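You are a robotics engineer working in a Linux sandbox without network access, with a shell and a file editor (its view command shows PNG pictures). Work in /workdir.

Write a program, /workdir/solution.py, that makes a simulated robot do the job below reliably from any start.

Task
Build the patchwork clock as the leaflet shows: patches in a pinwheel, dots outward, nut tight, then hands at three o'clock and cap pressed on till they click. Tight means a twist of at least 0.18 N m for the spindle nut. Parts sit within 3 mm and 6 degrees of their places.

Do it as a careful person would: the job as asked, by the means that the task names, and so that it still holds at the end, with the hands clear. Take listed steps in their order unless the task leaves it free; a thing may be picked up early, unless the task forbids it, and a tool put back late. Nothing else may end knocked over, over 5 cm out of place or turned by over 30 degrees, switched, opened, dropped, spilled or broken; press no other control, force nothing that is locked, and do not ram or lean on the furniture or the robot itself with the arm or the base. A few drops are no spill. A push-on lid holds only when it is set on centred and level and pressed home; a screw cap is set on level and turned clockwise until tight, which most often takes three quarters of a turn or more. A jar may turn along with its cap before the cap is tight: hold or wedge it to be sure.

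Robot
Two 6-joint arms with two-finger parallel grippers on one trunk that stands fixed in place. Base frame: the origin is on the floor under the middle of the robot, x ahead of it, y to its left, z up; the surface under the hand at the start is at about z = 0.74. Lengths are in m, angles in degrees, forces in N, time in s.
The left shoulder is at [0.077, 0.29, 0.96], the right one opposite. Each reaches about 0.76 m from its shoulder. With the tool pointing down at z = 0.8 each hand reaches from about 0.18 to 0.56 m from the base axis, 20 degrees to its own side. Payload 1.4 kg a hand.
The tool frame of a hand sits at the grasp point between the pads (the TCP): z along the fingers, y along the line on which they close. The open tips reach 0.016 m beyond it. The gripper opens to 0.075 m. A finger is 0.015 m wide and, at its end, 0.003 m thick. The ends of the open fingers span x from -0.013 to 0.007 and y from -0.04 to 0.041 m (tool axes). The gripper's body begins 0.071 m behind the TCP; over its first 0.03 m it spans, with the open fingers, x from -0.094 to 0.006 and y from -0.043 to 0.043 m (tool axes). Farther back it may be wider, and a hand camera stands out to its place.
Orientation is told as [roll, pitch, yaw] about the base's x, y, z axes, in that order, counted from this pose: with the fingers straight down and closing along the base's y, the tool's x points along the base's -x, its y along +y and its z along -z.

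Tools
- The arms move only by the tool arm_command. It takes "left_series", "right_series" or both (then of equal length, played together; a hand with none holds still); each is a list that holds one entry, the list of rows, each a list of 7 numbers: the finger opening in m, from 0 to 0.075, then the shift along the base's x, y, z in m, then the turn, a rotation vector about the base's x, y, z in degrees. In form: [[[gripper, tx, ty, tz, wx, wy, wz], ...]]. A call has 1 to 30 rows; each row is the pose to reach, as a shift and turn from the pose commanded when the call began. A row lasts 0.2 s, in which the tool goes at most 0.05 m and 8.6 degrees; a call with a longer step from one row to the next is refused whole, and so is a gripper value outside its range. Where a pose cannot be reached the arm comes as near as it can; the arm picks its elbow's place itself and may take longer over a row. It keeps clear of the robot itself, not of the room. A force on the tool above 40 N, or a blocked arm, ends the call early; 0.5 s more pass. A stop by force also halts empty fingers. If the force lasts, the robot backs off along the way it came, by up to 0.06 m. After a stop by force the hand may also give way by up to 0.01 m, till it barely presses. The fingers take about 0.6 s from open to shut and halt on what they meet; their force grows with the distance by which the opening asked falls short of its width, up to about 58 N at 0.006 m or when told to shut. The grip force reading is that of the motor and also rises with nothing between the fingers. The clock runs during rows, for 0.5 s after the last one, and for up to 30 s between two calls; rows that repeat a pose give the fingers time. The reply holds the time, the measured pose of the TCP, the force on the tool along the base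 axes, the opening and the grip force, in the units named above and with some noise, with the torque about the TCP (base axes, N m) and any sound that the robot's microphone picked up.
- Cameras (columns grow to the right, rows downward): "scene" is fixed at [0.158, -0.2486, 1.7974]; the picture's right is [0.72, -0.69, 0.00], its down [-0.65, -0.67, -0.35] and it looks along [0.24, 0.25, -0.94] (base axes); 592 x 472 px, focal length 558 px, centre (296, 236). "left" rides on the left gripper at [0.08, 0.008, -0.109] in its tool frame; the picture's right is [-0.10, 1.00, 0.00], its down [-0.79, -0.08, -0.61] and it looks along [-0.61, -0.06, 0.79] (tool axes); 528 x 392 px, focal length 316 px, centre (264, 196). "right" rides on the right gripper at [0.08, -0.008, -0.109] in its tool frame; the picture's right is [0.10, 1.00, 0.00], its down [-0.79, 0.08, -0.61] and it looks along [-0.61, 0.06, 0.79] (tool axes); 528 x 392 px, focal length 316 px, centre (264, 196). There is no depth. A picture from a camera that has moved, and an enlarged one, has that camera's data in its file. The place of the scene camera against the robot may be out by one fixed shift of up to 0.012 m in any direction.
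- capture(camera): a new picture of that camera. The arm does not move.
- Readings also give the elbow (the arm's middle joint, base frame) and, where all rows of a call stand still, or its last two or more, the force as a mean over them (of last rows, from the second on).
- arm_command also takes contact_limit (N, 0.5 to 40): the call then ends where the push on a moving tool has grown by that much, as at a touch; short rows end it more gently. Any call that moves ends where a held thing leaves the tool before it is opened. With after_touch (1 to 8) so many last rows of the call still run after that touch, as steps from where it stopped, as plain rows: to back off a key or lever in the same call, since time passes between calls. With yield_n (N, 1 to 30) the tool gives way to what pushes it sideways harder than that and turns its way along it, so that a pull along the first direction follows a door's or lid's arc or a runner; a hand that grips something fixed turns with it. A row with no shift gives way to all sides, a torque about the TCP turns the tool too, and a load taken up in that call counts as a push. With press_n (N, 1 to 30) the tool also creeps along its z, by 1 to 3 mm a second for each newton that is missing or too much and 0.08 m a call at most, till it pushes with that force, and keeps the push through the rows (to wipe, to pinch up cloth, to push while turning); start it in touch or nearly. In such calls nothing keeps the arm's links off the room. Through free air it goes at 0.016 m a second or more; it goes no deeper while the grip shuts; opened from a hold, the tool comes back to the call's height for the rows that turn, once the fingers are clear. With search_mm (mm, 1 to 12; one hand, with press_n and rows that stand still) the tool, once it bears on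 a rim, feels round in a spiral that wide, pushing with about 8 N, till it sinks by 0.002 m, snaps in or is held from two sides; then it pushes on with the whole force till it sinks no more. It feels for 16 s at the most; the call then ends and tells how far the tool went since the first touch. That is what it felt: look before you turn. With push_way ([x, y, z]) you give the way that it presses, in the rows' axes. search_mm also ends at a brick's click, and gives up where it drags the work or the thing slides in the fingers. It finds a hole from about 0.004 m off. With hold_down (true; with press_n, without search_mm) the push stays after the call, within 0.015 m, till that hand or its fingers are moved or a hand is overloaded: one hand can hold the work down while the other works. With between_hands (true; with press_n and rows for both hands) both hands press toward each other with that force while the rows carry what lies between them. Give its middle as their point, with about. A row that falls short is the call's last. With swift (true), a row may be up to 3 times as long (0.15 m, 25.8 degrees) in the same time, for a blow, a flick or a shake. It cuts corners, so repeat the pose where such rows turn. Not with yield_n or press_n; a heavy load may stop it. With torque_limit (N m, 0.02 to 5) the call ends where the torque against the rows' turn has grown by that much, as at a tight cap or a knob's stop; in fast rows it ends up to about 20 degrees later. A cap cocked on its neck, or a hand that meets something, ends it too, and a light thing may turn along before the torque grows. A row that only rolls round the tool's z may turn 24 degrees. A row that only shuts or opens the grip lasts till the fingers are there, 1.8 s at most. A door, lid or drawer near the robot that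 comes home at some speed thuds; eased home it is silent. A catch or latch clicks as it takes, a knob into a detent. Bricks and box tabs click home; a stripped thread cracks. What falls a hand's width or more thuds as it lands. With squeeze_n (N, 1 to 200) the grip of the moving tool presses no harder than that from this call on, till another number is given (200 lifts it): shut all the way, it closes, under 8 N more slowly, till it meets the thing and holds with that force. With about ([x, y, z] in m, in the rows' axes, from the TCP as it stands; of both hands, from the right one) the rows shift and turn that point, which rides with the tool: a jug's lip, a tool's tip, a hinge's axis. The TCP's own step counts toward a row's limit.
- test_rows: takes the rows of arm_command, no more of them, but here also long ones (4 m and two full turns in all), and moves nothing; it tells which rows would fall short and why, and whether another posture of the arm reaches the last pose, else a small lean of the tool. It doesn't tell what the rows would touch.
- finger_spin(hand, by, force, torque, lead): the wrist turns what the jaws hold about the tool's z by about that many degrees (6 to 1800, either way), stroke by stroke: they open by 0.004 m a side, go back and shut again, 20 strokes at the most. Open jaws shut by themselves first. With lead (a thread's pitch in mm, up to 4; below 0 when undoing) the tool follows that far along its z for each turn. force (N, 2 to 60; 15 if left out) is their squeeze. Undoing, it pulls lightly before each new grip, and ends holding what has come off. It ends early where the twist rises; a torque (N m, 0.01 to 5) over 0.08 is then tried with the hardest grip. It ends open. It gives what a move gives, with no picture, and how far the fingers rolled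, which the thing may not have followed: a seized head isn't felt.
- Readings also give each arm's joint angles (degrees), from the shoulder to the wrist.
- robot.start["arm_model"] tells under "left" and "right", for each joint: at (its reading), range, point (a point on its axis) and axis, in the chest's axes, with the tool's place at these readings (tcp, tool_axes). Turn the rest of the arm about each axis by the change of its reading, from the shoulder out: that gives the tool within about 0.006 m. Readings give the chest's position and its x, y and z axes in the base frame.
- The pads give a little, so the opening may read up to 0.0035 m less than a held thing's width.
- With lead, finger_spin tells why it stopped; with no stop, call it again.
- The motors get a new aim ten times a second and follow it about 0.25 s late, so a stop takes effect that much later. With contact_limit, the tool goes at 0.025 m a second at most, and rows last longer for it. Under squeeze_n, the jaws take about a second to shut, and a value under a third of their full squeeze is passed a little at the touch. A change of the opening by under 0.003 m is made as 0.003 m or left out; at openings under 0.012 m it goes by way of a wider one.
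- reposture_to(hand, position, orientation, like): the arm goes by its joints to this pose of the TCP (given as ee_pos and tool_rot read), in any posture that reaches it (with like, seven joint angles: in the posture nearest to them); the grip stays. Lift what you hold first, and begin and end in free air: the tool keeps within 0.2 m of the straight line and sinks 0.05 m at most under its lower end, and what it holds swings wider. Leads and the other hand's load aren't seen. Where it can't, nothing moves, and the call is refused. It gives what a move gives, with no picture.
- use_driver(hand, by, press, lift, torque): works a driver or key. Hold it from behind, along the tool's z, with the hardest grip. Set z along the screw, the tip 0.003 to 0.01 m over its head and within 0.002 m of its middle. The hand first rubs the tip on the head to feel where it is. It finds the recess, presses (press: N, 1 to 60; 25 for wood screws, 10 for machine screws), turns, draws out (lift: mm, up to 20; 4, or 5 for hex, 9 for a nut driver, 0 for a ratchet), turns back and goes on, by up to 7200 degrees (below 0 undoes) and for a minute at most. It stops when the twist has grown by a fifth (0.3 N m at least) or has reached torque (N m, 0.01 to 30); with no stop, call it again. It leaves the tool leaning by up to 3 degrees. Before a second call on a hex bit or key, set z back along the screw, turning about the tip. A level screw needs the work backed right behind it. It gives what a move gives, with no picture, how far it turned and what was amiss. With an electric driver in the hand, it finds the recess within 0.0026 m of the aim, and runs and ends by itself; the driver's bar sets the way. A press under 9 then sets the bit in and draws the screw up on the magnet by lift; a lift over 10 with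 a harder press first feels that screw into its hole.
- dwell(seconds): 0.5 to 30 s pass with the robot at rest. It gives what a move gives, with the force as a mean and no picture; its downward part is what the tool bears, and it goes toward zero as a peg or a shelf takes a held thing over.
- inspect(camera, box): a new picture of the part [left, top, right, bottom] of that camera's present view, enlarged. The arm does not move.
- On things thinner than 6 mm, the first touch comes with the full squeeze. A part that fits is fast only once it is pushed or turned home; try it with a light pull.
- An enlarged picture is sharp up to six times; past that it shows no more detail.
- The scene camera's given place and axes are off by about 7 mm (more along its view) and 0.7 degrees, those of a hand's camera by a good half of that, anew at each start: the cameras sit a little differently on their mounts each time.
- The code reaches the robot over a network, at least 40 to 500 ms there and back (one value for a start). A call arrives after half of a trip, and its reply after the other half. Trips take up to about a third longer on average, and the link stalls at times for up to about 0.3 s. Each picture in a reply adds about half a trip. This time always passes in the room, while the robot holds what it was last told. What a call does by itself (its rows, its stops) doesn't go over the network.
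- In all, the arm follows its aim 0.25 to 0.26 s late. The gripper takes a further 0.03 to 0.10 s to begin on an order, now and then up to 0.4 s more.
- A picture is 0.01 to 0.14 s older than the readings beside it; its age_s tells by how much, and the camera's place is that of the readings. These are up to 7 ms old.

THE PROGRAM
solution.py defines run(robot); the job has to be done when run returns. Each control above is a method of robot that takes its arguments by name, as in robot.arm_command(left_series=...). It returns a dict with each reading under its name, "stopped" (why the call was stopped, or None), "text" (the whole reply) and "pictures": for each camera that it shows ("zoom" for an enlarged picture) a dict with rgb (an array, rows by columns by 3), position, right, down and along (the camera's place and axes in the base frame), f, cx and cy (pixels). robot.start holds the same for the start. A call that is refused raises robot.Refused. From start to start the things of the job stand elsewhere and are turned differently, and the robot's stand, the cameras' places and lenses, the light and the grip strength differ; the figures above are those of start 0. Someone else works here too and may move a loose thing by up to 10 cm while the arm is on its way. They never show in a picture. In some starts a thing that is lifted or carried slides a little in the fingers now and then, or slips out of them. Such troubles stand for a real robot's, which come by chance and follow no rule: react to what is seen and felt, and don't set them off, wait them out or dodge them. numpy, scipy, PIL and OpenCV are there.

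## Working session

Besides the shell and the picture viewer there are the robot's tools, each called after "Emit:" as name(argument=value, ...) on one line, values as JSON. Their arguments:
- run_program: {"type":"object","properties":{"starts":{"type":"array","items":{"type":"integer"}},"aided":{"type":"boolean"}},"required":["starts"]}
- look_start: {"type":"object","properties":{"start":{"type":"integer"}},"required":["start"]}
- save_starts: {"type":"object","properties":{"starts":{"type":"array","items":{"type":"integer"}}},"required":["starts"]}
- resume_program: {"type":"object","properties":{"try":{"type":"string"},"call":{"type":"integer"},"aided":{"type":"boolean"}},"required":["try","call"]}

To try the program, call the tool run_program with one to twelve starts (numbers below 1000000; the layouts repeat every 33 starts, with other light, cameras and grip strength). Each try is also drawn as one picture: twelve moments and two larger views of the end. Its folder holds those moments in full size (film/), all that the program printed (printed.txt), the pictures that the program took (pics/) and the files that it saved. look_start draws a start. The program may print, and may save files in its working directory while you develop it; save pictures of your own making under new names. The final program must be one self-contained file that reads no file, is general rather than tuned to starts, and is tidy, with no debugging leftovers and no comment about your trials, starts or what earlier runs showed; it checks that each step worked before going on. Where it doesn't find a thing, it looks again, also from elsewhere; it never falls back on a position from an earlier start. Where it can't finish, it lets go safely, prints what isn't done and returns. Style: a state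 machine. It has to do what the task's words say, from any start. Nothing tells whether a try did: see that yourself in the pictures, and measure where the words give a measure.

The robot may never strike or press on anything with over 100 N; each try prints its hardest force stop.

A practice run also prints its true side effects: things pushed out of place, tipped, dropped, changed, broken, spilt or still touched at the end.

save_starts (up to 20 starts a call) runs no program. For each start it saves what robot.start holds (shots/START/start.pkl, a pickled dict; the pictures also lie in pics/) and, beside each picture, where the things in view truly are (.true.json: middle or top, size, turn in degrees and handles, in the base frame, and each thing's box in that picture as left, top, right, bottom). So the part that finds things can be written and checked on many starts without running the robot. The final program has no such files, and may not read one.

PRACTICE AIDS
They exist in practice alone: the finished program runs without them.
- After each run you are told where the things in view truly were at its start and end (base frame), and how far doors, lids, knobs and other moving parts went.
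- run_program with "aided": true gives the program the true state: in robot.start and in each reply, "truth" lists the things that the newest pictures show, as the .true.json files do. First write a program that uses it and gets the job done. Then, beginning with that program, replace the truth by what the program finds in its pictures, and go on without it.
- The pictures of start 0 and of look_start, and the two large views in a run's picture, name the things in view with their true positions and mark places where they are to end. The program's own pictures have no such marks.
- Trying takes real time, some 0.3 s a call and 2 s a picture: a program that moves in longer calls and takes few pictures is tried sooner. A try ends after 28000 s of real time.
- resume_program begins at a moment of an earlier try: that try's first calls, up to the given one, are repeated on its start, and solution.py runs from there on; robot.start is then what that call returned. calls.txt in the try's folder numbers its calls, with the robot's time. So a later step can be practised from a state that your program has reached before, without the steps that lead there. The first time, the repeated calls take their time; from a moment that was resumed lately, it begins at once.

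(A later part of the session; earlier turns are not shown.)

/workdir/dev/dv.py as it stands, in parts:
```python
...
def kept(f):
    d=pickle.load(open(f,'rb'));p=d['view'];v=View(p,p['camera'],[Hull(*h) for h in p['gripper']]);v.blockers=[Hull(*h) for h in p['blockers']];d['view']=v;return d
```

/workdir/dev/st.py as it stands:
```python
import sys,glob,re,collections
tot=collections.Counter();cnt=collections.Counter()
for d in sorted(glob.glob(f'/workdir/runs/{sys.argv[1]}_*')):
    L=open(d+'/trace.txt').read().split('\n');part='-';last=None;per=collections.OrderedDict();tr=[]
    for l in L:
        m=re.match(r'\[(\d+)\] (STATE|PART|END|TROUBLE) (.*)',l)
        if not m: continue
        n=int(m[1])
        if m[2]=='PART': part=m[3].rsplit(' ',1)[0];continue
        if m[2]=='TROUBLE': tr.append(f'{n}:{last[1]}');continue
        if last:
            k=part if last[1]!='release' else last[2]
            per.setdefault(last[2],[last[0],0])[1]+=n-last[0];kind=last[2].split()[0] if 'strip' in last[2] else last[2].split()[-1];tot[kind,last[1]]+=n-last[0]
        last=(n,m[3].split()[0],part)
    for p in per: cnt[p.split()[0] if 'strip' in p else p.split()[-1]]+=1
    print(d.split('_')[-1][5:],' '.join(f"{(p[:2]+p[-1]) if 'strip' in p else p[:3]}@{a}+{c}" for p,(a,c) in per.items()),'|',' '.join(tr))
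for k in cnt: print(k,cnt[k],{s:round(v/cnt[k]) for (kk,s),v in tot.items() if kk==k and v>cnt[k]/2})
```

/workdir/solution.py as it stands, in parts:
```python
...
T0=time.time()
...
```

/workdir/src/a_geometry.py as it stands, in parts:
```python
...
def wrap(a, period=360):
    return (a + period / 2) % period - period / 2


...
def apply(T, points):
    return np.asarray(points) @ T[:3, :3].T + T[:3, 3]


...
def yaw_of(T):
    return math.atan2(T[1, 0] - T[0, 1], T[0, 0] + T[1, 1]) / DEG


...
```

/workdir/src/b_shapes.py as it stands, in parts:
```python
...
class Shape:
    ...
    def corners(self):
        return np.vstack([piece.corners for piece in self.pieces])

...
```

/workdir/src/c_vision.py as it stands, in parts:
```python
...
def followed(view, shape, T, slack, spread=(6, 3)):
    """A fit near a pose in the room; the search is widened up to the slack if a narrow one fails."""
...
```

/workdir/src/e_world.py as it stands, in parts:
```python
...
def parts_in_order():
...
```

Emit:
run_program(starts=[9,10,11,12,13,14,15,16,17,18,23,24], aided=true)

```text
start 9: the program ran to its end; ended at 1671 s after 1431 calls; force stops 0; side effects: none; picture: runs/028_start9/film.png
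truly, at the start (base frame, m): clock board middle [0.479, 0.061, 0.782], turned -87.0 degrees; clock patch middle [0.415, 0.215, 0.758], turned 0.0 degrees; clock patch middle [0.404, 0.394, 0.752], turned -71.0 degrees; clock patch middle [0.571, 0.204, 0.757], turned -58.0 degrees; clock patch middle [0.546, 0.36, 0.758], turned -29.0 degrees; hour strip middle [0.55, -0.096, 0.753], turned -90.0 degrees; hour strip middle [0.55, -0.152, 0.753], turned -90.0 degrees; hour strip middle [0.421, -0.244, 0.753], turned -10.0 degrees; hour strip middle [0.585, -0.275, 0.753], turned 179.0 degrees; centre square middle [0.46, -0.11, 0.755], turned -90.0 degrees; spindle nut middle [0.462, -0.154, 0.75], turned 83.0 degrees; hour hand middle [0.415, -0.07, 0.752], turned -93.0 degrees; minute hand middle [0.276, -0.186, 0.744], turned 58.0 degrees; spindle cap middle [0.487, -0.23, 0.752], turned -133.0 degrees; patch board middle [0.465, 0.265, 0.743], turned -90.0 degrees; clock parts board middle [0.48, -0.18, 0.746], turned -90.0 degrees
truly, at the end (base frame, m): clock board middle [0.478, 0.061, 0.782], turned -88.0 degrees; clock patch middle [0.505, 0.103, 0.776], turned -88.0 degrees; clock patch middle [0.509, 0.022, 0.776], turned -177.0 degrees; clock patch middle [0.428, 0.019, 0.776], turned 93.0 degrees; clock patch middle [0.424, 0.1, 0.776], turned 2.0 degrees; hour strip middle [0.426, 0.059, 0.771], turned 92.0 degrees; hour strip middle [0.465, 0.101, 0.771], turned 3.0 degrees; hour strip middle [0.468, 0.02, 0.771], turned -177.0 degrees; hour strip middle [0.507, 0.062, 0.771], turned -87.0 degrees; centre square middle [0.466, 0.06, 0.779], turned -88.0 degrees; spindle nut middle [0.466, 0.061, 0.792], turned 98.0 degrees; hour hand middle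 [0.467, 0.042, 0.803], turned -87.0 degrees; minute hand middle [0.496, 0.062, 0.813], turned -88.0 degrees; spindle cap middle [0.466, 0.061, 0.825], turned -95.0 degrees; patch board middle [0.465, 0.265, 0.743], turned -90.0 degrees; clock parts board middle [0.48, -0.18, 0.746], turned -90.0 degrees
While in state 'bring': the clock is not where it was
While in state 'bring': the clock is not where it was
While in state 'bring': the clock is not where it was
While in state 'bring': the clock is not where it was
The clock is built.

start 10: the program ran to its end; ended at 1533 s after 1120 calls; force stops 0; side effects: none; picture: runs/028_start10/film.png
truly, at the start (base frame, m): clock board middle [0.455, -0.002, 0.782], turned -85.0 degrees; clock patch middle [0.387, 0.178, 0.758], turned -153.0 degrees; clock patch middle [0.402, 0.328, 0.756], turned 136.0 degrees; clock patch middle [0.54, 0.166, 0.758], turned 83.0 degrees; clock patch middle [0.509, 0.308, 0.758], turned 104.0 degrees; hour strip middle [0.55, -0.146, 0.753], turned -90.0 degrees; hour strip middle [0.55, -0.202, 0.753], turned -90.0 degrees; hour strip middle [0.475, -0.126, 0.753], turned 109.0 degrees; hour strip middle [0.507, -0.252, 0.753], turned -57.0 degrees; centre square middle [0.481, -0.185, 0.755], turned -87.0 degrees; spindle nut middle [0.449, -0.239, 0.75], turned -83.0 degrees; hour hand middle [0.384, -0.151, 0.757], turned 42.0 degrees; minute hand middle [0.299, -0.269, 0.744], turned 79.0 degrees; spindle cap middle [0.451, -0.279, 0.752], turned -9.0 degrees; clock parts board middle [0.48, -0.23, 0.746], turned -90.0 degrees; patch board middle [0.454, 0.221, 0.743], turned -83.0 degrees
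truly, at the end (base frame, m): clock board middle [0.453, -0.004, 0.782], turned -86.0 degrees; clock patch middle [0.478, 0.039, 0.776], turned -87.0 degrees; clock patch middle [0.484, -0.042, 0.776], turned -176.0 degrees; clock patch middle [0.403, -0.048, 0.776], turned 94.0 degrees; clock patch middle [0.397, 0.033, 0.776], turned 5.0 degrees; hour strip middle [0.438, 0.036, 0.771], turned 4.0 degrees; hour strip middle [0.444, -0.045, 0.771], turned -176.0 degrees; hour strip middle [0.4, -0.008, 0.771], turned 94.0 degrees; hour strip middle [0.481, -0.001, 0.771], turned -85.0 degrees; centre square middle [0.441, -0.005, 0.779], turned -86.0 degrees; spindle nut middle [0.441, -0.004, 0.792], turned 11.0 degrees; hour hand middle [0.442, -0.023, 0.803], turned -86.0 degrees; minute hand middle [0.471, -0.002, 0.813], turned -86.0 degrees; spindle cap middle [0.441, -0.004, 0.825], turned 82.0 degrees; patch board middle [0.454, 0.221, 0.743], turned -83.0 degrees; clock parts board middle [0.48, -0.23, 0.746], turned -90.0 degrees
While in state 'pick': the left arm was stopped: stopped in row 6 (left hand): the held thing left the tool; the commanded pose is now the measured one
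The clock is built.

start 11: the program ran to its end; ended at 1998 s after 1360 calls; force stops 0; side effects: none; picture: runs/028_start11/film.png
truly, at the start (base frame, m): clock board middle [0.46, 0.047, 0.782], turned -87.0 degrees; clock patch middle [0.378, 0.197, 0.758], turned 148.0 degrees; clock patch middle [0.369, 0.346, 0.758], turned -76.0 degrees; clock patch middle [0.522, 0.19, 0.758], turned 20.0 degrees; clock patch middle [0.539, 0.28, 0.758], turned 76.0 degrees; hour strip middle [0.432, -0.248, 0.753], turned -161.0 degrees; hour strip middle [0.587, -0.107, 0.753], turned -153.0 degrees; hour strip middle [0.492, -0.114, 0.753], turned 14.0 degrees; hour strip middle [0.55, -0.264, 0.753], turned -90.0 degrees; centre square middle [0.429, -0.114, 0.755], turned 175.0 degrees; spindle nut middle [0.46, -0.18, 0.75], turned 180.0 degrees; hour hand middle [0.385, -0.114, 0.757], turned -90.0 degrees; minute hand middle [0.243, -0.215, 0.744], turned -132.0 degrees; spindle cap middle [0.478, -0.239, 0.752], turned 16.0 degrees; clock parts board middle [0.48, -0.18, 0.746], turned -90.0 degrees; patch board middle [0.444, 0.264, 0.743], turned -99.0 degrees
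truly, at the end (base frame, m): clock board middle [0.46, 0.047, 0.782], turned -87.0 degrees; clock patch middle [0.486, 0.089, 0.776], turned -88.0 degrees; clock patch middle [0.49, 0.008, 0.776], turned -177.0 degrees; clock patch middle [0.409, 0.004, 0.776], turned 92.0 degrees; clock patch middle [0.406, 0.085, 0.776], turned 3.0 degrees; hour strip middle [0.446, 0.087, 0.771], turned 3.0 degrees; hour strip middle [0.407, 0.045, 0.771], turned 93.0 degrees; hour strip middle [0.45, 0.006, 0.771], turned -177.0 degrees; hour strip middle [0.488, 0.048, 0.771], turned -87.0 degrees; centre square middle [0.448, 0.046, 0.779], turned -177.0 degrees; spindle nut middle [0.448, 0.046, 0.792], turned -173.0 degrees; hour hand middle [0.448, 0.028, 0.803], turned -88.0 degrees; minute hand middle [0.478, 0.048, 0.813], turned -87.0 degrees; spindle cap middle [0.448, 0.046, 0.825], turned 61.0 degrees; patch board middle [0.444, 0.264, 0.743], turned -99.0 degrees; clock parts board middle [0.48, -0.18, 0.746], turned -90.0 degrees
While in state 'pick': the left arm does not get to where it should
The clock is built.

start 12: the program ran to its end; ended at 2052 s after 1223 calls; force stops 0; side effects: none; picture: runs/028_start12/film.png
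truly, at the start (base frame, m): clock board middle [0.45, 0.05, 0.782], turned -91.0 degrees; clock patch middle [0.413, 0.246, 0.758], turned -19.0 degrees; clock patch middle [0.282, 0.303, 0.752], turned -89.0 degrees; clock patch middle [0.548, 0.205, 0.758], turned 117.0 degrees; clock patch middle [0.518, 0.325, 0.758], turned 93.0 degrees; hour strip middle [0.532, -0.146, 0.753], turned 38.0 degrees; hour strip middle [0.584, -0.266, 0.753], turned -178.0 degrees; hour strip middle [0.55, -0.208, 0.753], turned -90.0 degrees; hour strip middle [0.526, -0.267, 0.753], turned 131.0 degrees; centre square middle [0.437, -0.078, 0.755], turned -98.0 degrees; spindle nut middle [0.473, -0.161, 0.75], turned 15.0 degrees; hour hand middle [0.385, -0.114, 0.757], turned -90.0 degrees; minute hand middle [0.34, -0.239, 0.745], turned 148.0 degrees; spindle cap middle [0.454, -0.231, 0.752], turned -70.0 degrees; patch board middle [0.456, 0.262, 0.743], turned -95.0 degrees; clock parts board middle [0.48, -0.18, 0.746], turned -90.0 degrees
truly, at the end (base frame, m): clock board middle [0.45, 0.049, 0.782], turned -91.0 degrees; clock patch middle [0.479, 0.089, 0.776], turned -91.0 degrees; clock patch middle [0.478, 0.008, 0.776], turned 179.0 degrees; clock patch middle [0.397, 0.009, 0.776], turned 89.0 degrees; clock patch middle [0.398, 0.091, 0.776], turned -1.0 degrees; hour strip middle [0.397, 0.05, 0.771], turned 89.0 degrees; hour strip middle [0.439, 0.09, 0.771], turned -1.0 degrees; hour strip middle [0.478, 0.049, 0.771], turned -91.0 degrees; hour strip middle [0.437, 0.009, 0.771], turned 179.0 degrees; centre square middle [0.438, 0.049, 0.779], turned 3.0 degrees; spindle nut middle [0.438, 0.049, 0.792], turned 109.0 degrees; hour hand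 middle [0.438, 0.031, 0.803], turned -91.0 degrees; minute hand middle [0.34, -0.239, 0.745], turned 148.0 degrees; spindle cap middle [0.455, -0.232, 0.752], turned -70.0 degrees; patch board middle [0.456, 0.262, 0.743], turned -95.0 degrees; clock parts board middle [0.481, -0.181, 0.746], turned -90.0 degrees
While in state 'plan': there is no way to take the minute hand
While in state 'pick': the left arm does not get to where it should
While in state 'plan': there is no way to take the minute hand
While in state 'plan': there is no way to take the minute hand
While in state 'pick': the right arm does not get to where it should
While in state 'pick': a straight move is out of reach
While in state 'pick': the left arm does not get to where it should
While in state 'plan': there is no way to take the minute hand
Not done: minute hand, cap.

start 13: the program ran to its end; ended at 1570 s after 1350 calls; force stops 0; side effects: none; picture: runs/028_start13/film.png
truly, at the start (base frame, m): clock board middle [0.441, 0.057, 0.782], turned -88.0 degrees; clock patch middle [0.416, 0.195, 0.758], turned 171.0 degrees; clock patch middle [0.384, 0.371, 0.757], turned 23.0 degrees; clock patch middle [0.538, 0.247, 0.758], turned 175.0 degrees; clock patch middle [0.577, 0.358, 0.755], turned 94.0 degrees; hour strip middle [0.548, -0.102, 0.753], turned -86.0 degrees; hour strip middle [0.545, -0.165, 0.753], turned -61.0 degrees; hour strip middle [0.556, -0.214, 0.753], turned -86.0 degrees; hour strip middle [0.56, -0.27, 0.753], turned -86.0 degrees; centre square middle [0.47, -0.093, 0.755], turned 126.0 degrees; spindle nut middle [0.48, -0.182, 0.75], turned 46.0 degrees; hour hand middle [0.358, -0.111, 0.75], turned -121.0 degrees; minute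 hand middle [0.401, -0.231, 0.758], turned 103.0 degrees; spindle cap middle [0.492, -0.28, 0.752], turned -119.0 degrees; patch board middle [0.465, 0.265, 0.743], turned -90.0 degrees; clock parts board middle [0.484, -0.191, 0.746], turned -86.0 degrees
truly, at the end (base frame, m): clock board middle [0.442, 0.056, 0.782], turned -88.0 degrees; clock patch middle [0.469, 0.097, 0.776], turned -88.0 degrees; clock patch middle [0.472, 0.016, 0.776], turned -178.0 degrees; clock patch middle [0.39, 0.014, 0.776], turned 92.0 degrees; clock patch middle [0.388, 0.095, 0.776], turned 2.0 degrees; hour strip middle [0.47, 0.057, 0.771], turned -88.0 degrees; hour strip middle [0.428, 0.096, 0.771], turned 2.0 degrees; hour strip middle [0.431, 0.015, 0.771], turned -178.0 degrees; hour strip middle [0.389, 0.054, 0.771], turned 92.0 degrees; centre square middle [0.43, 0.055, 0.779], turned 85.0 degrees; spindle nut middle [0.43, 0.055, 0.792], turned 63.0 degrees; hour hand middle [0.43, 0.037, 0.803], turned -89.0 degrees; minute hand middle [0.46, 0.056, 0.813], turned -88.0 degrees; spindle cap middle [0.43, 0.055, 0.825], turned -68.0 degrees; patch board middle [0.465, 0.265, 0.743], turned -90.0 degrees; clock parts board middle [0.484, -0.191, 0.746], turned -86.0 degrees
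Not done: centre square.

start 14: the program ran to its end; ended at 405 s after 371 calls; force stops 0; side effects: none; picture: runs/028_start14/film.png
truly, at the start (base frame, m): clock board middle [0.476, 0.039, 0.782], turned -91.0 degrees; clock patch middle [0.404, 0.189, 0.758], turned 71.0 degrees; clock patch middle [0.369, 0.327, 0.758], turned 102.0 degrees; clock patch middle [0.503, 0.184, 0.758], turned -145.0 degrees; clock patch middle [0.545, 0.352, 0.758], turned 51.0 degrees; hour strip middle [0.559, -0.117, 0.753], turned -92.0 degrees; hour strip middle [0.558, -0.173, 0.753], turned -92.0 degrees; hour strip middle [0.556, -0.229, 0.753], turned -92.0 degrees; hour strip middle [0.554, -0.285, 0.753], turned -92.0 degrees; centre square middle [0.505, -0.113, 0.755], turned -75.0 degrees; spindle nut middle [0.467, -0.198, 0.75], turned 178.0 degrees; hour hand middle [0.431, -0.132, 0.75], turned -91.0 degrees; minute hand middle [0.289, -0.222, 0.744], turned 80.0 degrees; spindle cap middle [0.451, -0.279, 0.752], turned -38.0 degrees; patch board middle [0.465, 0.265, 0.743], turned -90.0 degrees; clock parts board middle [0.487, -0.199, 0.746], turned -92.0 degrees
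truly, at the end (base frame, m): clock board middle [0.475, 0.038, 0.782], turned -90.0 degrees; clock patch middle [0.404, 0.189, 0.758], turned 71.0 degrees; clock patch middle [0.369, 0.327, 0.758], turned 102.0 degrees; clock patch middle [0.503, 0.184, 0.758], turned -145.0 degrees; clock patch middle [0.545, 0.352, 0.758], turned 51.0 degrees; hour strip middle [0.463, 0.078, 0.771], turned -1.0 degrees; hour strip middle [0.503, 0.037, 0.771], turned -90.0 degrees; hour strip middle [0.556, -0.229, 0.753], turned -92.0 degrees; hour strip middle [0.554, -0.285, 0.753], turned -92.0 degrees; centre square middle [0.462, 0.037, 0.779], turned -90.0 degrees; spindle nut middle [0.467, -0.198, 0.75], turned 178.0 degrees; hour hand middle [0.431, -0.132, 0.75], turned -91.0 degrees; minute hand middle [0.289, -0.222, 0.744], turned 80.0 degrees; spindle cap middle [0.451, -0.279, 0.752], turned -38.0 degrees; clock parts board middle [0.487, -0.199, 0.746], turned -92.0 degrees; clock leaflet middle [0.743, 0.046, 0.873], turned -86.0 degrees
While in state 'plan': there is no way to take the strip 3
While in state 'plan': there is no way to take the strip 3
While in state 'plan': there is no way to take the strip 3
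While in state 'plan': there is no way to take the strip 3
While in state 'plan': there is no way to take the strip 3
While in state 'plan': there is no way to take the strip 3
While in state 'plan': there is no way to take the strip 3
While in state 'plan': there is no way to take the strip 3
While in state 'plan': there is no way to take the strip 3
While in state 'plan': there is no way to take the strip 3

start 15: the program ran to its end; ended at 1768 s after 1289 calls; force stops 0; side effects: none; picture: runs/028_start15/film.png
truly, at the start (base frame, m): clock board middle [0.493, 0.007, 0.782], turned -85.0 degrees; clock patch middle [0.444, 0.158, 0.758], turned -52.0 degrees; clock patch middle [0.455, 0.303, 0.758], turned 113.0 degrees; clock patch middle [0.636, 0.162, 0.752], turned -169.0 degrees; clock patch middle [0.538, 0.224, 0.758], turned -86.0 degrees; hour strip middle [0.475, -0.146, 0.753], turned 163.0 degrees; hour strip middle [0.637, -0.127, 0.753], turned -103.0 degrees; hour strip middle [0.595, -0.253, 0.753], turned -93.0 degrees; hour strip middle [0.565, -0.326, 0.753], turned -13.0 degrees; centre square middle [0.525, -0.121, 0.755], turned 55.0 degrees; spindle nut middle [0.504, -0.254, 0.75], turned -116.0 degrees; hour hand middle [0.435, -0.149, 0.757], turned -93.0 degrees; minute hand middle [0.429, -0.266, 0.757], turned 177.0 degrees; patch board middle [0.515, 0.215, 0.743], turned -90.0 degrees; clock parts board middle [0.526, -0.221, 0.746], turned -93.0 degrees
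truly, at the end (base frame, m): clock board middle [0.415, -0.027, 0.782], turned -89.0 degrees; clock patch middle [0.443, 0.014, 0.776], turned -89.0 degrees; clock patch middle [0.444, -0.067, 0.776], turned -179.0 degrees; clock patch middle [0.363, -0.069, 0.776], turned 91.0 degrees; clock patch middle [0.361, 0.012, 0.776], turned 1.0 degrees; hour strip middle [0.404, -0.068, 0.771], turned -179.0 degrees; hour strip middle [0.402, 0.013, 0.771], turned 1.0 degrees; hour strip middle [0.443, -0.027, 0.771], turned -89.0 degrees; hour strip middle [0.362, -0.028, 0.771], turned 91.0 degrees; centre square middle [0.402, -0.028, 0.779], turned -1.0 degrees; spindle nut middle [0.403, -0.027, 0.792], turned -65.0 degrees; hour hand middle [0.403, -0.046, 0.803], turned -89.0 degrees; minute hand middle [0.433, -0.026, 0.813], turned -88.0 degrees; spindle cap middle [0.403, -0.027, 0.825], turned 38.0 degrees; patch board middle [0.51, 0.216, 0.743], turned -91.0 degrees; clock parts board middle [0.526, -0.221, 0.746], turned -93.0 degrees
While in state 'calibrate': the views of the clock do not agree
The clock is built.

start 16: the program ran to its end; ended at 1899 s after 1389 calls; force stops 0; side effects: clock nut is still touched; picture: runs/028_start16/film.png
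truly, at the start (base frame, m): clock board middle [0.504, -0.006, 0.782], turned -90.0 degrees; clock patch middle [0.412, 0.141, 0.758], turned 118.0 degrees; clock patch middle [0.428, 0.235, 0.758], turned 103.0 degrees; clock patch middle [0.57, 0.14, 0.758], turned 161.0 degrees; clock patch middle [0.57, 0.288, 0.758], turned 138.0 degrees; hour strip middle [0.6, -0.146, 0.753], turned -90.0 degrees; hour strip middle [0.472, -0.299, 0.753], turned 1.0 degrees; hour strip middle [0.633, -0.264, 0.753], turned 64.0 degrees; hour strip middle [0.623, -0.205, 0.753], turned -86.0 degrees; centre square middle [0.516, -0.21, 0.755], turned 2.0 degrees; spindle nut middle [0.512, -0.266, 0.75], turned -177.0 degrees; hour hand middle [0.443, -0.16, 0.759], turned -159.0 degrees; minute hand middle [0.4, -0.274, 0.752], turned 113.0 degrees; spindle cap middle [0.551, -0.323, 0.752], turned 116.0 degrees; patch board middle [0.498, 0.222, 0.743], turned -88.0 degrees
truly, at the end (base frame, m): clock board middle [0.344, -0.15, 0.943], turned -13.0 degrees; clock patch middle [0.31, -0.115, 0.929], turned -13.0 degrees; clock patch middle [0.39, -0.133, 0.931], turned -103.0 degrees; clock patch middle [0.372, -0.211, 0.949], turned 167.0 degrees; clock patch middle [0.293, -0.193, 0.947], turned 77.0 degrees; hour strip middle [0.301, -0.155, 0.933], turned 77.0 degrees; hour strip middle [0.38, -0.173, 0.935], turned -103.0 degrees; hour strip middle [0.332, -0.203, 0.943], turned 168.0 degrees; hour strip middle [0.35, -0.126, 0.925], turned -12.0 degrees; centre square middle [0.342, -0.162, 0.942], turned 78.0 degrees; spindle nut middle [0.342, -0.159, 0.959], turned 79.0 degrees; hour hand middle [0.443, -0.16, 0.759], turned -159.0 degrees; minute hand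 middle [0.4, -0.274, 0.752], turned 113.0 degrees; spindle cap middle [0.551, -0.323, 0.752], turned 116.0 degrees; clock parts board middle [0.53, -0.23, 0.746], turned -90.0 degrees; patch board middle [0.498, 0.222, 0.743], turned -88.0 degrees
While in state 'regrip': the right arm does not get to where it should
While in state 'regrip': the right arm does not get to where it should
While in state 'bring': the clock is not where it was
While in state 'recover': the clock is nowhere to be seen
While in state 'recover': the clock is nowhere to be seen
While in state 'recover': the clock is nowhere to be seen
While in state 'recover': the clock is nowhere to be seen
While in state 'recover': the clock is nowhere to be seen

start 17: the program ran to its end; ended at 1660 s after 1362 calls; force stops 0; side effects: none; picture: runs/028_start17/film.png
truly, at the start (base frame, m): clock board middle [0.469, 0.095, 0.782], turned -90.0 degrees; clock patch middle [0.361, 0.292, 0.757], turned -134.0 degrees; clock patch middle [0.378, 0.42, 0.757], turned 13.0 degrees; clock patch middle [0.51, 0.287, 0.758], turned -153.0 degrees; clock patch middle [0.548, 0.373, 0.758], turned 173.0 degrees; hour strip middle [0.549, -0.037, 0.753], turned -86.0 degrees; hour strip middle [0.581, -0.074, 0.753], turned -93.0 degrees; hour strip middle [0.444, -0.034, 0.753], turned 159.0 degrees; hour strip middle [0.529, -0.208, 0.753], turned 162.0 degrees; centre square middle [0.434, -0.223, 0.755], turned 89.0 degrees; spindle nut middle [0.475, -0.132, 0.75], turned -78.0 degrees; hour hand middle [0.374, -0.055, 0.757], turned 115.0 degrees; minute hand middle [0.234, -0.134, 0.744], turned -28.0 degrees; spindle cap middle [0.48, -0.224, 0.752], turned 38.0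 degrees; patch board middle [0.465, 0.315, 0.743], turned -90.0 degrees
truly, at the end (base frame, m): clock board middle [0.466, 0.096, 0.782], turned -91.0 degrees; clock patch middle [0.495, 0.136, 0.776], turned -91.0 degrees; clock patch middle [0.493, 0.055, 0.776], turned 179.0 degrees; clock patch middle [0.412, 0.056, 0.776], turned 89.0 degrees; clock patch middle [0.414, 0.138, 0.776], turned -1.0 degrees; hour strip middle [0.413, 0.097, 0.771], turned 89.0 degrees; hour strip middle [0.455, 0.137, 0.771], turned -1.0 degrees; hour strip middle [0.453, 0.056, 0.771], turned 179.0 degrees; hour strip middle [0.494, 0.095, 0.771], turned -91.0 degrees; centre square middle [0.454, 0.096, 0.779], turned -92.0 degrees; spindle nut middle [0.454, 0.096, 0.792], turned -64.0 degrees; hour hand middle [0.453, 0.078, 0.803], turned -91.0 degrees; minute hand middle [0.484, 0.096, 0.813], turned -90.0 degrees; spindle cap middle [0.454, 0.096, 0.825], turned 41.0 degrees; patch board middle [0.465, 0.315, 0.743], turned -90.0 degrees; clock parts board middle [0.492, -0.133, 0.746], turned -85.0 degrees
While in state 'pick': the left arm does not get to where it should
The clock is built.

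start 18: the program ran to its end; ended at 1757 s after 1290 calls; force stops 0; side effects: none; picture: runs/028_start18/film.png
truly, at the start (base frame, m): clock board middle [0.457, 0.107, 0.782], turned 89.0 degrees; clock patch middle [0.415, 0.257, 0.758], turned -10.0 degrees; clock patch middle [0.393, 0.36, 0.758], turned -87.0 degrees; clock patch middle [0.527, 0.284, 0.758], turned -104.0 degrees; clock patch middle [0.608, 0.397, 0.752], turned 126.0 degrees; hour strip middle [0.527, -0.037, 0.753], turned -163.0 degrees; hour strip middle [0.551, -0.102, 0.753], turned -91.0 degrees; hour strip middle [0.55, -0.158, 0.753], turned -91.0 degrees; hour strip middle [0.505, -0.23, 0.753], turned 10.0 degrees; centre square middle [0.426, -0.234, 0.755], turned 64.0 degrees; spindle nut middle [0.479, -0.146, 0.75], turned 82.0 degrees; hour hand middle [0.393, -0.023, 0.76], turned 175.0 degrees; minute hand middle [0.321, -0.168, 0.744], turned 12.0 degrees; spindle cap middle [0.459, -0.198, 0.752], turned 179.0 degrees; patch board middle [0.445, 0.313, 0.743], turned -87.0 degrees; clock parts board middle [0.48, -0.128, 0.746], turned -91.0 degrees
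truly, at the end (base frame, m): clock board middle [0.458, 0.107, 0.782], turned 89.0 degrees; clock patch middle [0.429, 0.067, 0.776], turned 89.0 degrees; clock patch middle [0.43, 0.148, 0.776], turned -1.0 degrees; clock patch middle [0.511, 0.147, 0.776], turned -91.0 degrees; clock patch middle [0.51, 0.065, 0.776], turned 179.0 degrees; hour strip middle [0.511, 0.106, 0.771], turned -91.0 degrees; hour strip middle [0.43, 0.107, 0.771], turned 89.0 degrees; hour strip middle [0.471, 0.147, 0.771], turned -1.0 degrees; hour strip middle [0.469, 0.066, 0.771], turned 179.0 degrees; centre square middle [0.47, 0.106, 0.779], turned -180.0 degrees; spindle nut middle [0.47, 0.107, 0.792], turned 21.0 degrees; hour hand middle [0.47, 0.125, 0.803], turned 89.0 degrees; minute hand middle [0.44, 0.107, 0.813], turned 89.0 degrees; spindle cap middle [0.47, 0.107, 0.825], turned 93.0 degrees; patch board middle [0.445, 0.313, 0.743], turned -87.0 degrees; clock parts board middle [0.48, -0.128, 0.746], turned -91.0 degrees
The clock is built.

start 23: the program ran to its end; ended at 461 s after 448 calls; force stops 0; side effects: none; picture: runs/028_start23/film.png
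truly, at the start (base frame, m): clock board middle [0.389, 0.048, 0.782], turned -95.0 degrees; clock patch middle [0.397, 0.199, 0.758], turned -129.0 degrees; clock patch middle [0.334, 0.293, 0.752], turned 127.0 degrees; clock patch middle [0.498, 0.216, 0.758], turned -19.0 degrees; clock patch middle [0.529, 0.347, 0.758], turned 136.0 degrees; hour strip middle [0.578, -0.108, 0.753], turned -24.0 degrees; hour strip middle [0.504, -0.142, 0.753], turned -82.0 degrees; hour strip middle [0.528, -0.195, 0.753], turned -69.0 degrees; hour strip middle [0.576, -0.261, 0.753], turned -20.0 degrees; centre square middle [0.444, -0.09, 0.755], turned -41.0 degrees; spindle nut middle [0.442, -0.183, 0.75], turned 5.0 degrees; hour hand middle [0.385, -0.114, 0.757], turned -90.0 degrees; minute hand middle [0.355, -0.226, 0.745], turned -106.0 degrees; spindle cap middle [0.436, -0.282, 0.752], turned 114.0 degrees; clock parts board middle [0.48, -0.18, 0.746], turned -90.0 degrees; patch board middle [0.469, 0.265, 0.743], turned -88.0 degrees
truly, at the end (base frame, m): clock board middle [0.389, 0.047, 0.782], turned -95.0 degrees; clock patch middle [0.397, 0.199, 0.758], turned -129.0 degrees; clock patch middle [0.334, 0.293, 0.752], turned 127.0 degrees; clock patch middle [0.498, 0.216, 0.758], turned -19.0 degrees; clock patch middle [0.529, 0.347, 0.758], turned 136.0 degrees; hour strip middle [0.38, 0.088, 0.771], turned -5.0 degrees; hour strip middle [0.417, 0.044, 0.771], turned -95.0 degrees; hour strip middle [0.486, -0.256, 0.753], turned -66.0 degrees; hour strip middle [0.373, 0.007, 0.771], turned 175.0 degrees; centre square middle [0.377, 0.048, 0.779], turned -95.0 degrees; spindle nut middle [0.442, -0.183, 0.75], turned 5.0 degrees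; hour hand middle [0.385, -0.114, 0.757], turned -90.0 degrees; minute hand middle [0.355, -0.226, 0.745], turned -106.0 degrees; spindle cap middle [0.436, -0.282, 0.752], turned 114.0 degrees; clock parts board middle [0.48, -0.18, 0.746], turned -90.0 degrees; clock leaflet middle [0.735, 0.043, 0.873], turned -84.0 degrees
While in state 'plan': there is no way to take the strip 4
While in state 'plan': there is no way to take the strip 4
While in state 'plan': there is no way to take the strip 4
While in state 'plan': there is no way to take the strip 4
While in state 'plan': there is no way to take the strip 4
While in state 'plan': there is no way to take the strip 4
While in state 'plan': there is no way to take the strip 4
While in state 'plan': there is no way to take the strip 4
While in state 'plan': there is no way to take the strip 4
While in state 'plan': there is no way to take the strip 4

start 24: the program ran to its end; ended at 1728 s after 1498 calls; force stops 0; side effects: none; picture: runs/028_start24/film.png
truly, at the start (base frame, m): clock board middle [0.544, 0.046, 0.782], turned -89.0 degrees; clock patch middle [0.452, 0.197, 0.758], turned -128.0 degrees; clock patch middle [0.478, 0.439, 0.752], turned 162.0 degrees; clock patch middle [0.625, 0.311, 0.756], turned 164.0 degrees; clock patch middle [0.536, 0.337, 0.758], turned -16.0 degrees; hour strip middle [0.593, -0.086, 0.753], turned 157.0 degrees; hour strip middle [0.6, -0.152, 0.753], turned -90.0 degrees; hour strip middle [0.6, -0.208, 0.753], turned -90.0 degrees; hour strip middle [0.559, -0.283, 0.753], turned 167.0 degrees; centre square middle [0.481, -0.09, 0.755], turned 73.0 degrees; spindle nut middle [0.518, -0.144, 0.75], turned 174.0 degrees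; hour hand middle [0.435, -0.114, 0.757], turned -90.0 degrees; minute hand middle [0.467, -0.21, 0.75], turned 2.0 degrees; spindle cap middle [0.51, -0.25, 0.752], turned 180.0 degrees; patch board middle [0.515, 0.265, 0.743], turned -90.0 degrees; clock parts board middle [0.53, -0.18, 0.746], turned -90.0 degrees
truly, at the end (base frame, m): clock board middle [0.541, 0.047, 0.782], turned -90.0 degrees; clock patch middle [0.569, 0.088, 0.776], turned -90.0 degrees; clock patch middle [0.569, 0.006, 0.776], turned -180.0 degrees; clock patch middle [0.488, 0.006, 0.776], turned 90.0 degrees; clock patch middle [0.488, 0.087, 0.776], turned 0.0 degrees; hour strip middle [0.488, 0.046, 0.771], turned 91.0 degrees; hour strip middle [0.528, 0.087, 0.771], turned 0.0 degrees; hour strip middle [0.569, 0.047, 0.771], turned -90.0 degrees; hour strip middle [0.529, 0.006, 0.771], turned -180.0 degrees; centre square middle [0.528, 0.047, 0.779], turned 89.0 degrees; spindle nut middle [0.529, 0.047, 0.792], turned 126.0 degrees; hour hand middle [0.528, 0.028, 0.803], turned -91.0 degrees; minute hand middle [0.559, 0.047, 0.813], turned -89.0 degrees; spindle cap middle [0.529, 0.047, 0.825], turned -121.0 degrees; patch board middle [0.515, 0.265, 0.743], turned -90.0 degrees; clock parts board middle [0.53, -0.18, 0.746], turned -90.0 degrees
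While in state 'bring': the left arm was stopped: stopped in row 8 (left hand): the held thing left the tool; the commanded pose is now the measured one
While in state 'pick': the left arm was stopped: stopped in row 6 (left hand): the held thing left the tool; the commanded pose is now the measured one
While in state 'align': a straight move is out of reach
While in state 'bring': the clock is not where it was
The clock is built.
```

```bash
cd /workdir; python3 dev/st.py 028; grep -h -c . runs/028_*/trace.txt >/dev/null; for s in 9 10 11 12 13 15 16 17 18 24; do echo -n "$s: "; grep -E "TRUE square" runs/028_start$s/trace.txt | awk '{if($4!=p){printf "%s%d@%d ",$1,$4,$8};p=$4}'; echo; done; python3 dev/bias.py 028
```

```text
10 -@0+90 cen@90+77 st1@167+48 st2@215+55 st3@270+46 st4@316+64 red@380+64 tea@444+56 yel@500+89 blu@589+56 nut@645+239 hou@884+82 min@966+74 cap@1040+79 | 516:pick
11 -@0+95 cen@95+76 st1@171+77 st2@248+60 st3@308+85 st4@393+66 red@459+69 tea@528+117 yel@645+59 blu@704+86 nut@790+280 hou@1070+61 min@1131+131 cap@1262+97 | 1197:pick
12 -@0+94 cen@94+71 st1@165+47 st2@212+49 st3@261+76 st4@337+95 red@432+73 tea@505+64 yel@569+101 blu@670+62 nut@732+222 hou@954+59 min@1013+209 | 1013:plan 1064:pick 1069:plan 1077:plan 1127:pick 1148:pick 1200:pick 1220:plan
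13 -@0+106 cen@106+86 st1@192+71 st2@263+44 st3@307+96 st4@403+102 red@505+69 tea@574+62 yel@636+122 blu@758+116 nut@874+240 hou@1114+66 min@1180+72 cap@1252+97 | 
14 -@0+89 cen@89+106 st1@195+73 st2@268+63 st3@331+39 | 331:plan 337:plan 341:plan 346:plan 350:plan 354:plan 358:plan 362:plan 366:plan 370:plan
15 -@0+136 cen@136+70 st1@206+43 st2@249+58 st3@307+58 st4@365+58 red@423+68 tea@491+47 yel@538+193 blu@731+96 nut@827+253 hou@1080+67 min@1147+61 cap@1208+80 | 48:calibrate
16 -@0+90 cen@90+66 st1@156+55 st2@211+55 st3@266+69 st4@335+60 red@395+96 tea@491+84 yel@575+74 blu@649+113 nut@762+626 | 1020:regrip 1058:regrip 1087:bring 1148:recover 1208:recover 1268:recover 1328:recover 1388:recover
17 -@0+97 cen@97+102 st1@199+91 st2@290+75 st3@365+80 st4@445+80 red@525+78 tea@603+60 yel@663+63 blu@726+83 nut@809+211 hou@1020+77 min@1097+173 cap@1270+91 | 1175:pick
18 -@0+99 cen@99+91 st1@190+53 st2@243+79 st3@322+78 st4@400+61 red@461+83 tea@544+104 yel@648+62 blu@710+81 nut@791+267 hou@1058+64 min@1122+58 cap@1180+109 | 
23 -@0+90 cen@90+79 st1@169+62 st2@231+44 st3@275+105 st4@380+67 | 405:plan 409:plan 414:plan 418:plan 422:plan 427:plan 432:plan 438:plan 442:plan 447:plan
24 -@0+87 cen@87+55 st1@142+72 st2@214+88 st3@302+137 st4@439+69 red@508+71 tea@579+92 yel@671+138 blu@809+116 nut@925+376 hou@1301+57 min@1358+57 cap@1415+82 | 595:bring 825:pick 948:align 975:bring
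9 -@0+94 cen@94+75 st1@169+79 st2@248+96 st3@344+107 st4@451+89 red@540+135 tea@675+65 yel@740+103 blu@843+71 nut@914+244 hou@1158+85 min@1243+100 cap@1343+87 | 558:bring 567:bring 576:bring 613:bring
- 12 {'begin': 4, 'calibrate': 48, 'survey': 45}
square 12 {'approach': 7, 'pick': 16, 'bring': 5, 'align': 29, 'insert': 9, 'lower': 7, 'release': 6, 'set_down': 1}
strip 47 {'approach': 6, 'pick': 18, 'bring': 5, 'align': 19, 'insert': 7, 'lower': 4, 'release': 6, 'set_down': 2, 'find': 4}
patch 40 {'approach': 5, 'pick': 20, 'bring': 6, 'align': 25, 'insert': 15, 'lower': 7, 'release': 6, 'set_down': 1, 'recover': 1}
nut 10 {'approach': 7, 'pick': 19, 'bring': 6, 'align': 20, 'insert': 9, 'screw': 22, 'regrip': 166, 'tighten': 4, 'release': 5, 'lower': 3, 'recover': 31, 'find': 2, 'set_down': 2}
hand 18 {'approach': 9, 'pick': 28, 'bring': 5, 'align': 19, 'insert': 10, 'lower': 1, 'click': 4, 'release': 6, 'set_down': 2, 'find': 3}
cap 8 {'find': 4, 'approach': 4, 'pick': 16, 'bring': 5, 'align': 20, 'insert': 6, 'click': 4, 'release': 6, 'review': 24, 'finish': 2, 'set_down': 1}
9: [961]-1@27 
10: 
11: [790]1@-24 [910]0@26 
12: [732]1@-24 [778]5@27 [827]4@25 [829]5@24 [841]4@24 [875]5@22 [913]4@20 [915]5@19 [948]4@18 
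13: [874]-5@-24 [933]-6@27 [1108]-7@18 
15: [880]-2@27 [968]-1@22 [1000]-2@22 [1044]-1@19 [1074]-2@18 
16: [762]1@-24 [1208]0@182 [1268]1@183 [1328]0@178 [1388]1@181 
17: [809]1@-24 [973]0@21 
18: [791]-1@-24 [868]2@27 [1052]1@18 
24: [925]-1@-24 [1033]-2@27 [1069]-1@27 
final error: along sight, across, z, yaw
centre square 12 [ 0.1  -0.48 -0.15 -0.05] [0.36 0.5  0.78 0.35]
strip 45 [ 0.11  0.03 -0.7  -0.09] [1.64 0.57 0.67 0.42]
patch 38 [ 0.25  0.13 -0.96  0.1 ] [0.24 0.22 0.52 0.29]
hour hand 9 [-0.5   0.08  0.27  0.17] [0.82 0.52 0.3  0.41]
minute hand 8 [ 0.82  0.27 -0.04  0.04] [0.55 0.69 0.62 0.32]
cap 8 [-0.49  0.23  0.23  0.  ] [0.19 0.63 0.33 0.  ]
nut 5 [-0.3  -0.05 -9.1   0.  ] [0.27 0.09 0.24 0.  ]
('centre square', 55.0) 6 missed 0 []
('centre square', 39.0) 9 missed 0 []
('strip', 6.0) 58 missed 18 [-1.52 -1.48 -1.45 -1.42 -1.42 -1.4  -1.38 -1.38 -1.3  -1.24 -1.22 -1.16 -0.97 -0.81 -0.72 -0.59 -0.23  0.79]
('patch', 8.4) 71 missed 6 [-1.46 -1.17 -1.12 -1.03 -0.92 -0.75]
('patch', 6.0) 53 missed 19 [-1.43 -1.39 -1.36 -1.33 -1.3  -1.26 -1.18 -1.17 -1.12 -1.06 -1.05 -1.04 -1.03 -0.99 -0.99 -0.97 -0.89 -0.82 -0.7 ]
('nut', 37.0) 10 missed 0 []
('nut', 21.0) 7 missed 0 []
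('nut', 10.5) 4 missed 4 [-1.55 -1.5  -1.36 -1.29]
('hour hand', 26.0) 9 missed 0 []
('hour hand', 20.0) 7 missed 0 []
('minute hand', 16.0) 5 missed 0 []
('minute hand', 10.0) 7 missed 0 []
('cap', 6.0) 8 missed 0 []
('centre square', 28.5) 10 missed 2 [-0.61  0.2 ]
('hour hand', 10.0) 8 missed 0 []
```

```bash
cd /workdir/dev && cat > e1.py <<'EOF'
from dv import *
from e_world import *
P={p.name:p for p in parts_in_order()};sq=P['centre square']
for s in (12,13,9,10,11,15,16,17,18,24):
  o=[]
  for fn in sorted(glob.glob(f'/workdir/runs/028_start{s}/keep/*seated*.pkl')):
    if 'nut' in fn: break
    d=kept(fn);v=d['view'];T0=d['clock'];c=apply(inv(v.camera)@T0,9*Z)
    v.blockers=[h for h in v.blockers if norm(h.corners.mean(0)-c)>3]
    f=followed(v,sq.shape,T0,2,(1,4))
    if f.score>.6 and f.share_seen>.3: o.append(f"{fn.split('/')[-1][:4]}{fn.split('seated-')[1][:3]} {wrap(yaw_of(inv(T0)@f.in_room),90):.0f}")
  print(s,' | '.join(o))
EOF
python3 e1.py; cd ..; dev/tr 028_start13 150 192 'STATE|seat |insert|RESULT|lower|sank' 140 | tail -12
```

```text
12 0165cen -0 | 0261str 0
13 0192cen 0 | 0263str -0
9 0169cen 0 | 0540str 0
10 0167cen 0 | 0215str 0 | 0316str -0 | 0380str -0 | 0585yel 0 | 0589yel 1 | 0645blu 0
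11 0171cen 0 | 0308str -0 | 0704yel 1
15 0206cen -0 | 0249str -0 | 0307str 0
16 0156cen -1 | 0335str -1 | 0649yel 1
17 0199cen 0 | 0525str 0
18 0190cen 0 | 0648tea -1
24 0142cen -0 | 0214str 0 | 0508str -0 | 0809yel -2 | 0925blu -1
[181] insert [0.41 0.58 -25.84 0.59 -1.01 0.06] gap -2.66 depth 0.00 sight [0.76 0.04 -0.64]
[181] STATE align t 165.30
[181] seat [0.41 0.58 -25.84 0.59 -1.01 0.06] ledge 28.50 gap -2.66 aside 0.19 F [-1.1 0. 0.]
[181] STATE lower t 165.30
[181] lower [0.41 0.58 -25.84 0.59 -1.01 0.06]
[183] sank 1 4 [0.01 0.65 0.08 -0. -0.07 0.02] [-1.68 -1.88 -6.12] [-2.1 -1.8 4.2]
[186] lower [0.24 0.51 -0.31 0.61 -1.26 -0.29]
[186] STATE release t 170.20
[192] RESULT centre square True 0.93 0.71 [0.24 -0.33 -0.43 -0.18 -1.12 0.07]
[192] STATE choose t 176.90
[192] STATE plan t 176.90
[192] STATE approach t 176.90
```

```bash
cd /workdir && dev/tr 028_start16 985 1090 'STATE|plan|seat|RESULT|steer|nut |stroke|TROUBLE|identify|approach|held' 150 | grep -v TRUE | awk 'NR<14 || !/steer/' | head -60
```

```text
[991] nut 0.69 [-0.06 -0.26 21.89] 21.68 0.82 clock [488.01 -12.59 769.12] -0.79
[993] steer [-4.41 -7.22 -6.73 -1.44 1.35 -0.28]
[995] steer [-4.04 -2.38 -6. -0.4 1.12 -0.02]
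[997] steer [0.3 0.36 3.63 0.47 -0.15 -0.11]
[999] steer [5.72 3.86 4.82 1.15 -1.03 -0.09]
[1001] steer [0.97 0.82 1.92 0.3 0.13 -0.06]
[1003] steer [2.85 1.64 2.79 0.43 -0.19 -0.03]
[1005] steer [4.66 3.19 5.51 0.7 -0.4 -0.08]
[1007] steer [1.39 1.05 2.62 0.11 0.47 -0.11]
[1009] steer [1.65 0.74 2.51 -0.02 0.45 -0.04]
[1011] steer [1.13 0.4 3.41 -0.12 0.55 -0.18]
[1013] steer [2.85 1.67 1.63 0.02 0.4 -0.18]
[1015] steer [2.9 1.72 2.36 0.03 0.38 -0.25]
[1020] TROUBLE the right arm does not get to where it should
[1020] STATE recover t 1399.50
[1021] STATE choose t 1401.70
[1021] PART nut 2
[1021] STATE find t 1401.70
[1025] identify nut False 0.69 0.90 51.69 [492.74 -13.14 791.9] 0.95
[1025] identify nut True 0.71 0.90 51.96 [492.49 -13.23 801.11] 179.31
[1025] STATE plan t 1407.30
[1025] STATE regrip t 1407.30
[1029] nut 0.76 [-0.05 -0.17 21.97] 21.81 0.87 clock [488.76 -13.29 769.18] -0.75
[1058] TROUBLE the right arm does not get to where it should
[1058] STATE recover t 1449.80
[1059] STATE choose t 1451.80
[1059] PART nut 3
[1059] STATE find t 1451.80
[1063] identify nut False 0.71 0.82 51.53 [493.21 -14.06 791.62] 0.42
[1063] identify nut True 0.73 0.81 51.52 [493.2 -14.14 800.62] 179.56
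[1065] identify cap False 0.41 0.73 -11.83 [618.78 -15.07 731.28] 26.71
[1065] STATE plan t 1456.80
[1065] plan right 1.27 open 41.28 [0. 1.81 19.04] q [34.14 55.44 59.62 45.24 -8.08 -38.85] pitch 18.00
[1065] STATE approach t 1456.80
[1068] approach 0.75 [0. 0. 0. 0. -0. 0.] [-12.76 4.51 -1.52 0.2 0.23 -0.] 0.10
[1068] STATE pick t 1464.80
[1083] held 0.70 0.79 [-0.54 0.06 0.71 0.09 -1.48 -0.03] w 24.80
[1083] STATE carry t 1482.60
[1083] seating right 0.72 open 41.30 [0. 0. 18.]
[1083] STATE bring t 1482.60
[1086] held 0.70 0.79 [-0.12 -0.04 0.15 0.16 -0.23 -0.05] w 24.80
[1087] TROUBLE the clock is not where it was
[1087] STATE recover t 1487.90
```

```bash
cd /workdir && cat dev/mv.py; python3 dev/mv.py 028_start16 985 1058 | cut -c1-230
```

```text
import pickle,sys,numpy as np
np.set_printoptions(precision=2,suppress=True,linewidth=220)
def moves(run):
    f=open(f'/workdir/runs/{run}/moves.pkl','rb');M=[]
    try:
        while 1: M.append(pickle.load(f))
    except EOFError: return M
if __name__=='__main__':
    for c,k,a,q0,w,q,p,fr,F,T in moves(sys.argv[1]):
        if int(sys.argv[2])<=c<=int(sys.argv[3]):
            want=w if k=='nudge' else w[-1]-q0
            print(c,k[0],int(fr),' '.join(f'j{j+1}:{want[j]:+.2f}>{(q-q0)[j]:+.2f}' for j in range(6) if abs(want[j])>.025 or abs((q-q0)[j])>.05),p[:,1] if abs(want[1])>.025 else '')
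986 g 0 j2:-0.08>-0.01 j3:-2.12>-1.20 j4:+2.20>+1.50 j6:+0.00>-0.08 [1.67 1.76]
988 g 1 j1:+0.39>+0.43 j2:-1.52>-1.69 j3:-0.15>+0.38 j4:-1.34>-1.03 j5:+27.69>+27.72 j6:+190.90>+190.19 [1.67 1.76]
992 g 0 j1:-0.41>-0.35 j2:+1.57>+1.24 j3:-0.22>-0.95 j4:-1.74>-2.42 j5:+0.48>+0.91 j6:+1.16>+1.40 [1.67 1.76]
994 g 1 j1:-0.23>-0.15 j2:+0.54>+0.13 j3:+0.45>-0.06 j4:+0.92>+0.64 j5:-0.45>-0.71 j6:-0.04>-0.12 [1.67 1.76]
996 n 1 j1:+0.00>+0.16 j2:+0.68>+1.09 j3:+0.00>-0.12 j4:+0.62>+0.58 j5:+0.09>-0.02 j6:+0.00>-0.08 [3.01 3.59]
998 n 1 j2:-0.42>-1.05 j3:+0.00>+2.32 j4:+0.17>-0.31 j5:+0.05>+0.04 [2.77 3.59]
1000 n 1 j2:-0.58>-0.42 j3:+0.00>+0.21 j4:-1.15>-1.08 [2.77 3.29]
1002 n 1 j2:-0.22>-0.29 j3:+0.00>+0.77 j4:-0.14>-0.24 j5:+0.05>+0.09 [2.77 3.39]
1004 n 1 j1:+0.00>+0.06 j2:-0.33>-0.68 j3:+0.00>+1.71 j4:-0.51>-0.90 j5:-0.06>-0.08 [2.77 3.35]
1006 n 1 j2:-0.65>-0.61 j3:+0.00>+0.72 j4:-0.83>-0.97 j5:+0.02>+0.05 [2.77 3.15]
1008 n 1 j1:+0.00>-0.06 j2:-0.30>+0.05 j4:-0.18>-0.01 j5:+0.04>+0.11 [2.77 3.17]
1010 n 1 j1:+0.00>+0.12 j2:-0.29>-0.04 j3:+0.00>+0.32 j4:-0.20>-0.41 j5:-0.09>+0.00 [2.77 3.38]
1012 n 1 j1:+0.00>+0.09 j2:-0.40>-0.73 j3:+0.00>+1.00 j4:+0.01>-0.08 j5:-0.09>-0.08 j6:+0.00>-0.09 [2.77 3.52]
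1014 n 1 j1:+0.00>+0.08 j2:-0.19>+0.01 j3:+0.00>+0.11 j4:-0.60>-0.10 j5:-0.06>-0.00 [2.77 3.32]
1016 n 1 j1:+0.00>+0.05 j2:-0.28>-0.01 j3:+0.00>+0.32 j4:-0.56>-0.07 j5:-0.06>-0.13 [2.77 3.44]
1018 n 1 j1:+0.00>-0.13 j2:-0.44>-0.88 j4:-0.72>-0.41 j5:+0.08>+0.13 [2.77 3.6 ]
1020 n 1 j2:+0.49>+0.78 j3:+0.00>-0.43 j4:-0.30>+0.07 j5:+0.08>+0.02 j6:+0.00>+0.08 [2.77 3.34]
1021 g 1 j1:+0.00>-0.29 j2:+3.16>+3.26 j3:-19.93>-22.90 j4:+16.77>+15.73 j5:-0.00>-0.12 j6:+0.00>+0.20 [1.67 1.76]
1022 g 1 j1:-0.82>-0.63 j2:-3.66>-2.37 j3:+7.93>+8.00 j4:-5.81>-5.33 j5:-14.13>-14.09 j6:-89.56>-89.37 [1.64 1.76]
1026 g 1 j1:+0.52>+0.56 j2:+0.88>+0.90 j3:+6.86>+7.79 j4:-7.71>-7.42 j5:+13.36>+13.39 j6:+73.27>+72.60 [1.64 1.76]
1030 g 0 j1:-0.05>+0.12 j2:-1.76>-0.89 j3:+6.02>+5.81 j4:-5.75>-6.20 j5:+0.34>+0.92 j6:+0.57>+1.00 [1.64 1.76]
1032 n 1 j1:+0.00>+0.17 j2:-0.82>-1.35 j3:+0.00>+1.77 j4:+1.11>+0.20 j5:-0.57>-0.53 [2.6  3.34]
1034 n 1 j2:-0.46>-0.76 j3:+0.00>+1.43 j4:-0.71>-1.69 j5:+0.12>+0.02 [2.6  3.04]
1036 n 1 j2:-0.29>-0.03 j3:+0.00>+0.24 j4:+0.27>-0.05 j5:+0.06>-0.00 [2.6  2.86]
1038 n 1 j2:-0.38>-0.27 j3:+0.00>+0.52 j4:+0.06>+0.00 j5:+0.06>+0.08 j6:+0.00>-0.08 [2.6  3.01]
1040 n 1 j1:+0.00>+0.07 j2:-0.35>-0.13 j3:+0.00>+0.32 j4:-0.27>-0.67 [2.6  3.08]
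1042 n 1 j1:+0.00>+0.07 j2:-0.38>-0.04 j3:+0.00>+0.49 j4:+0.14>+0.26 j5:+0.03>+0.03 [2.6  3.21]
1044 n 1 j1:+0.00>+0.18 j2:-0.62>-0.69 j3:+0.00>+0.21 j4:-0.43>-0.40 j6:+0.00>-0.09 [2.6  3.41]
1046 n 1 j1:-0.23>-0.14 j3:+0.00>+0.36 j4:-0.55>-0.59 j5:+0.20>+0.11 j6:-1.15>-1.21 
1048 n 1 j1:+0.00>-0.11 j2:-0.17>-0.23 j3:+0.00>+0.62 j4:-0.10>-0.12 j5:-0.56>-0.62 [2.6  3.37]
1050 n 1 j2:-0.27>+0.02 j3:+0.00>-0.58 j4:-0.40>-0.43 [2.6  3.33]
1052 n 1 j1:+0.00>-0.06 j2:+0.63>+1.33 j3:+0.00>-1.10 j4:+1.06>+2.59 j5:+0.03>+0.09 [2.6  3.51]
1054 g 1 j1:-0.21>-0.08 j2:+0.82>+0.83 j3:-3.00>-3.80 j4:+0.95>+1.68 j5:+0.64>+1.00 j6:+0.72>+0.90 [1.64 1.76]
1056 n 1 j1:+0.00>+0.12 j2:+0.38>+0.09 j4:-0.22>-0.01 j5:-1.00>-1.08 [2.3  3.51]
1058 n 1 j2:+0.30>-0.01 j4:-0.21>-0.19 j5:+0.07>+0.09 [2.47 3.51]
```

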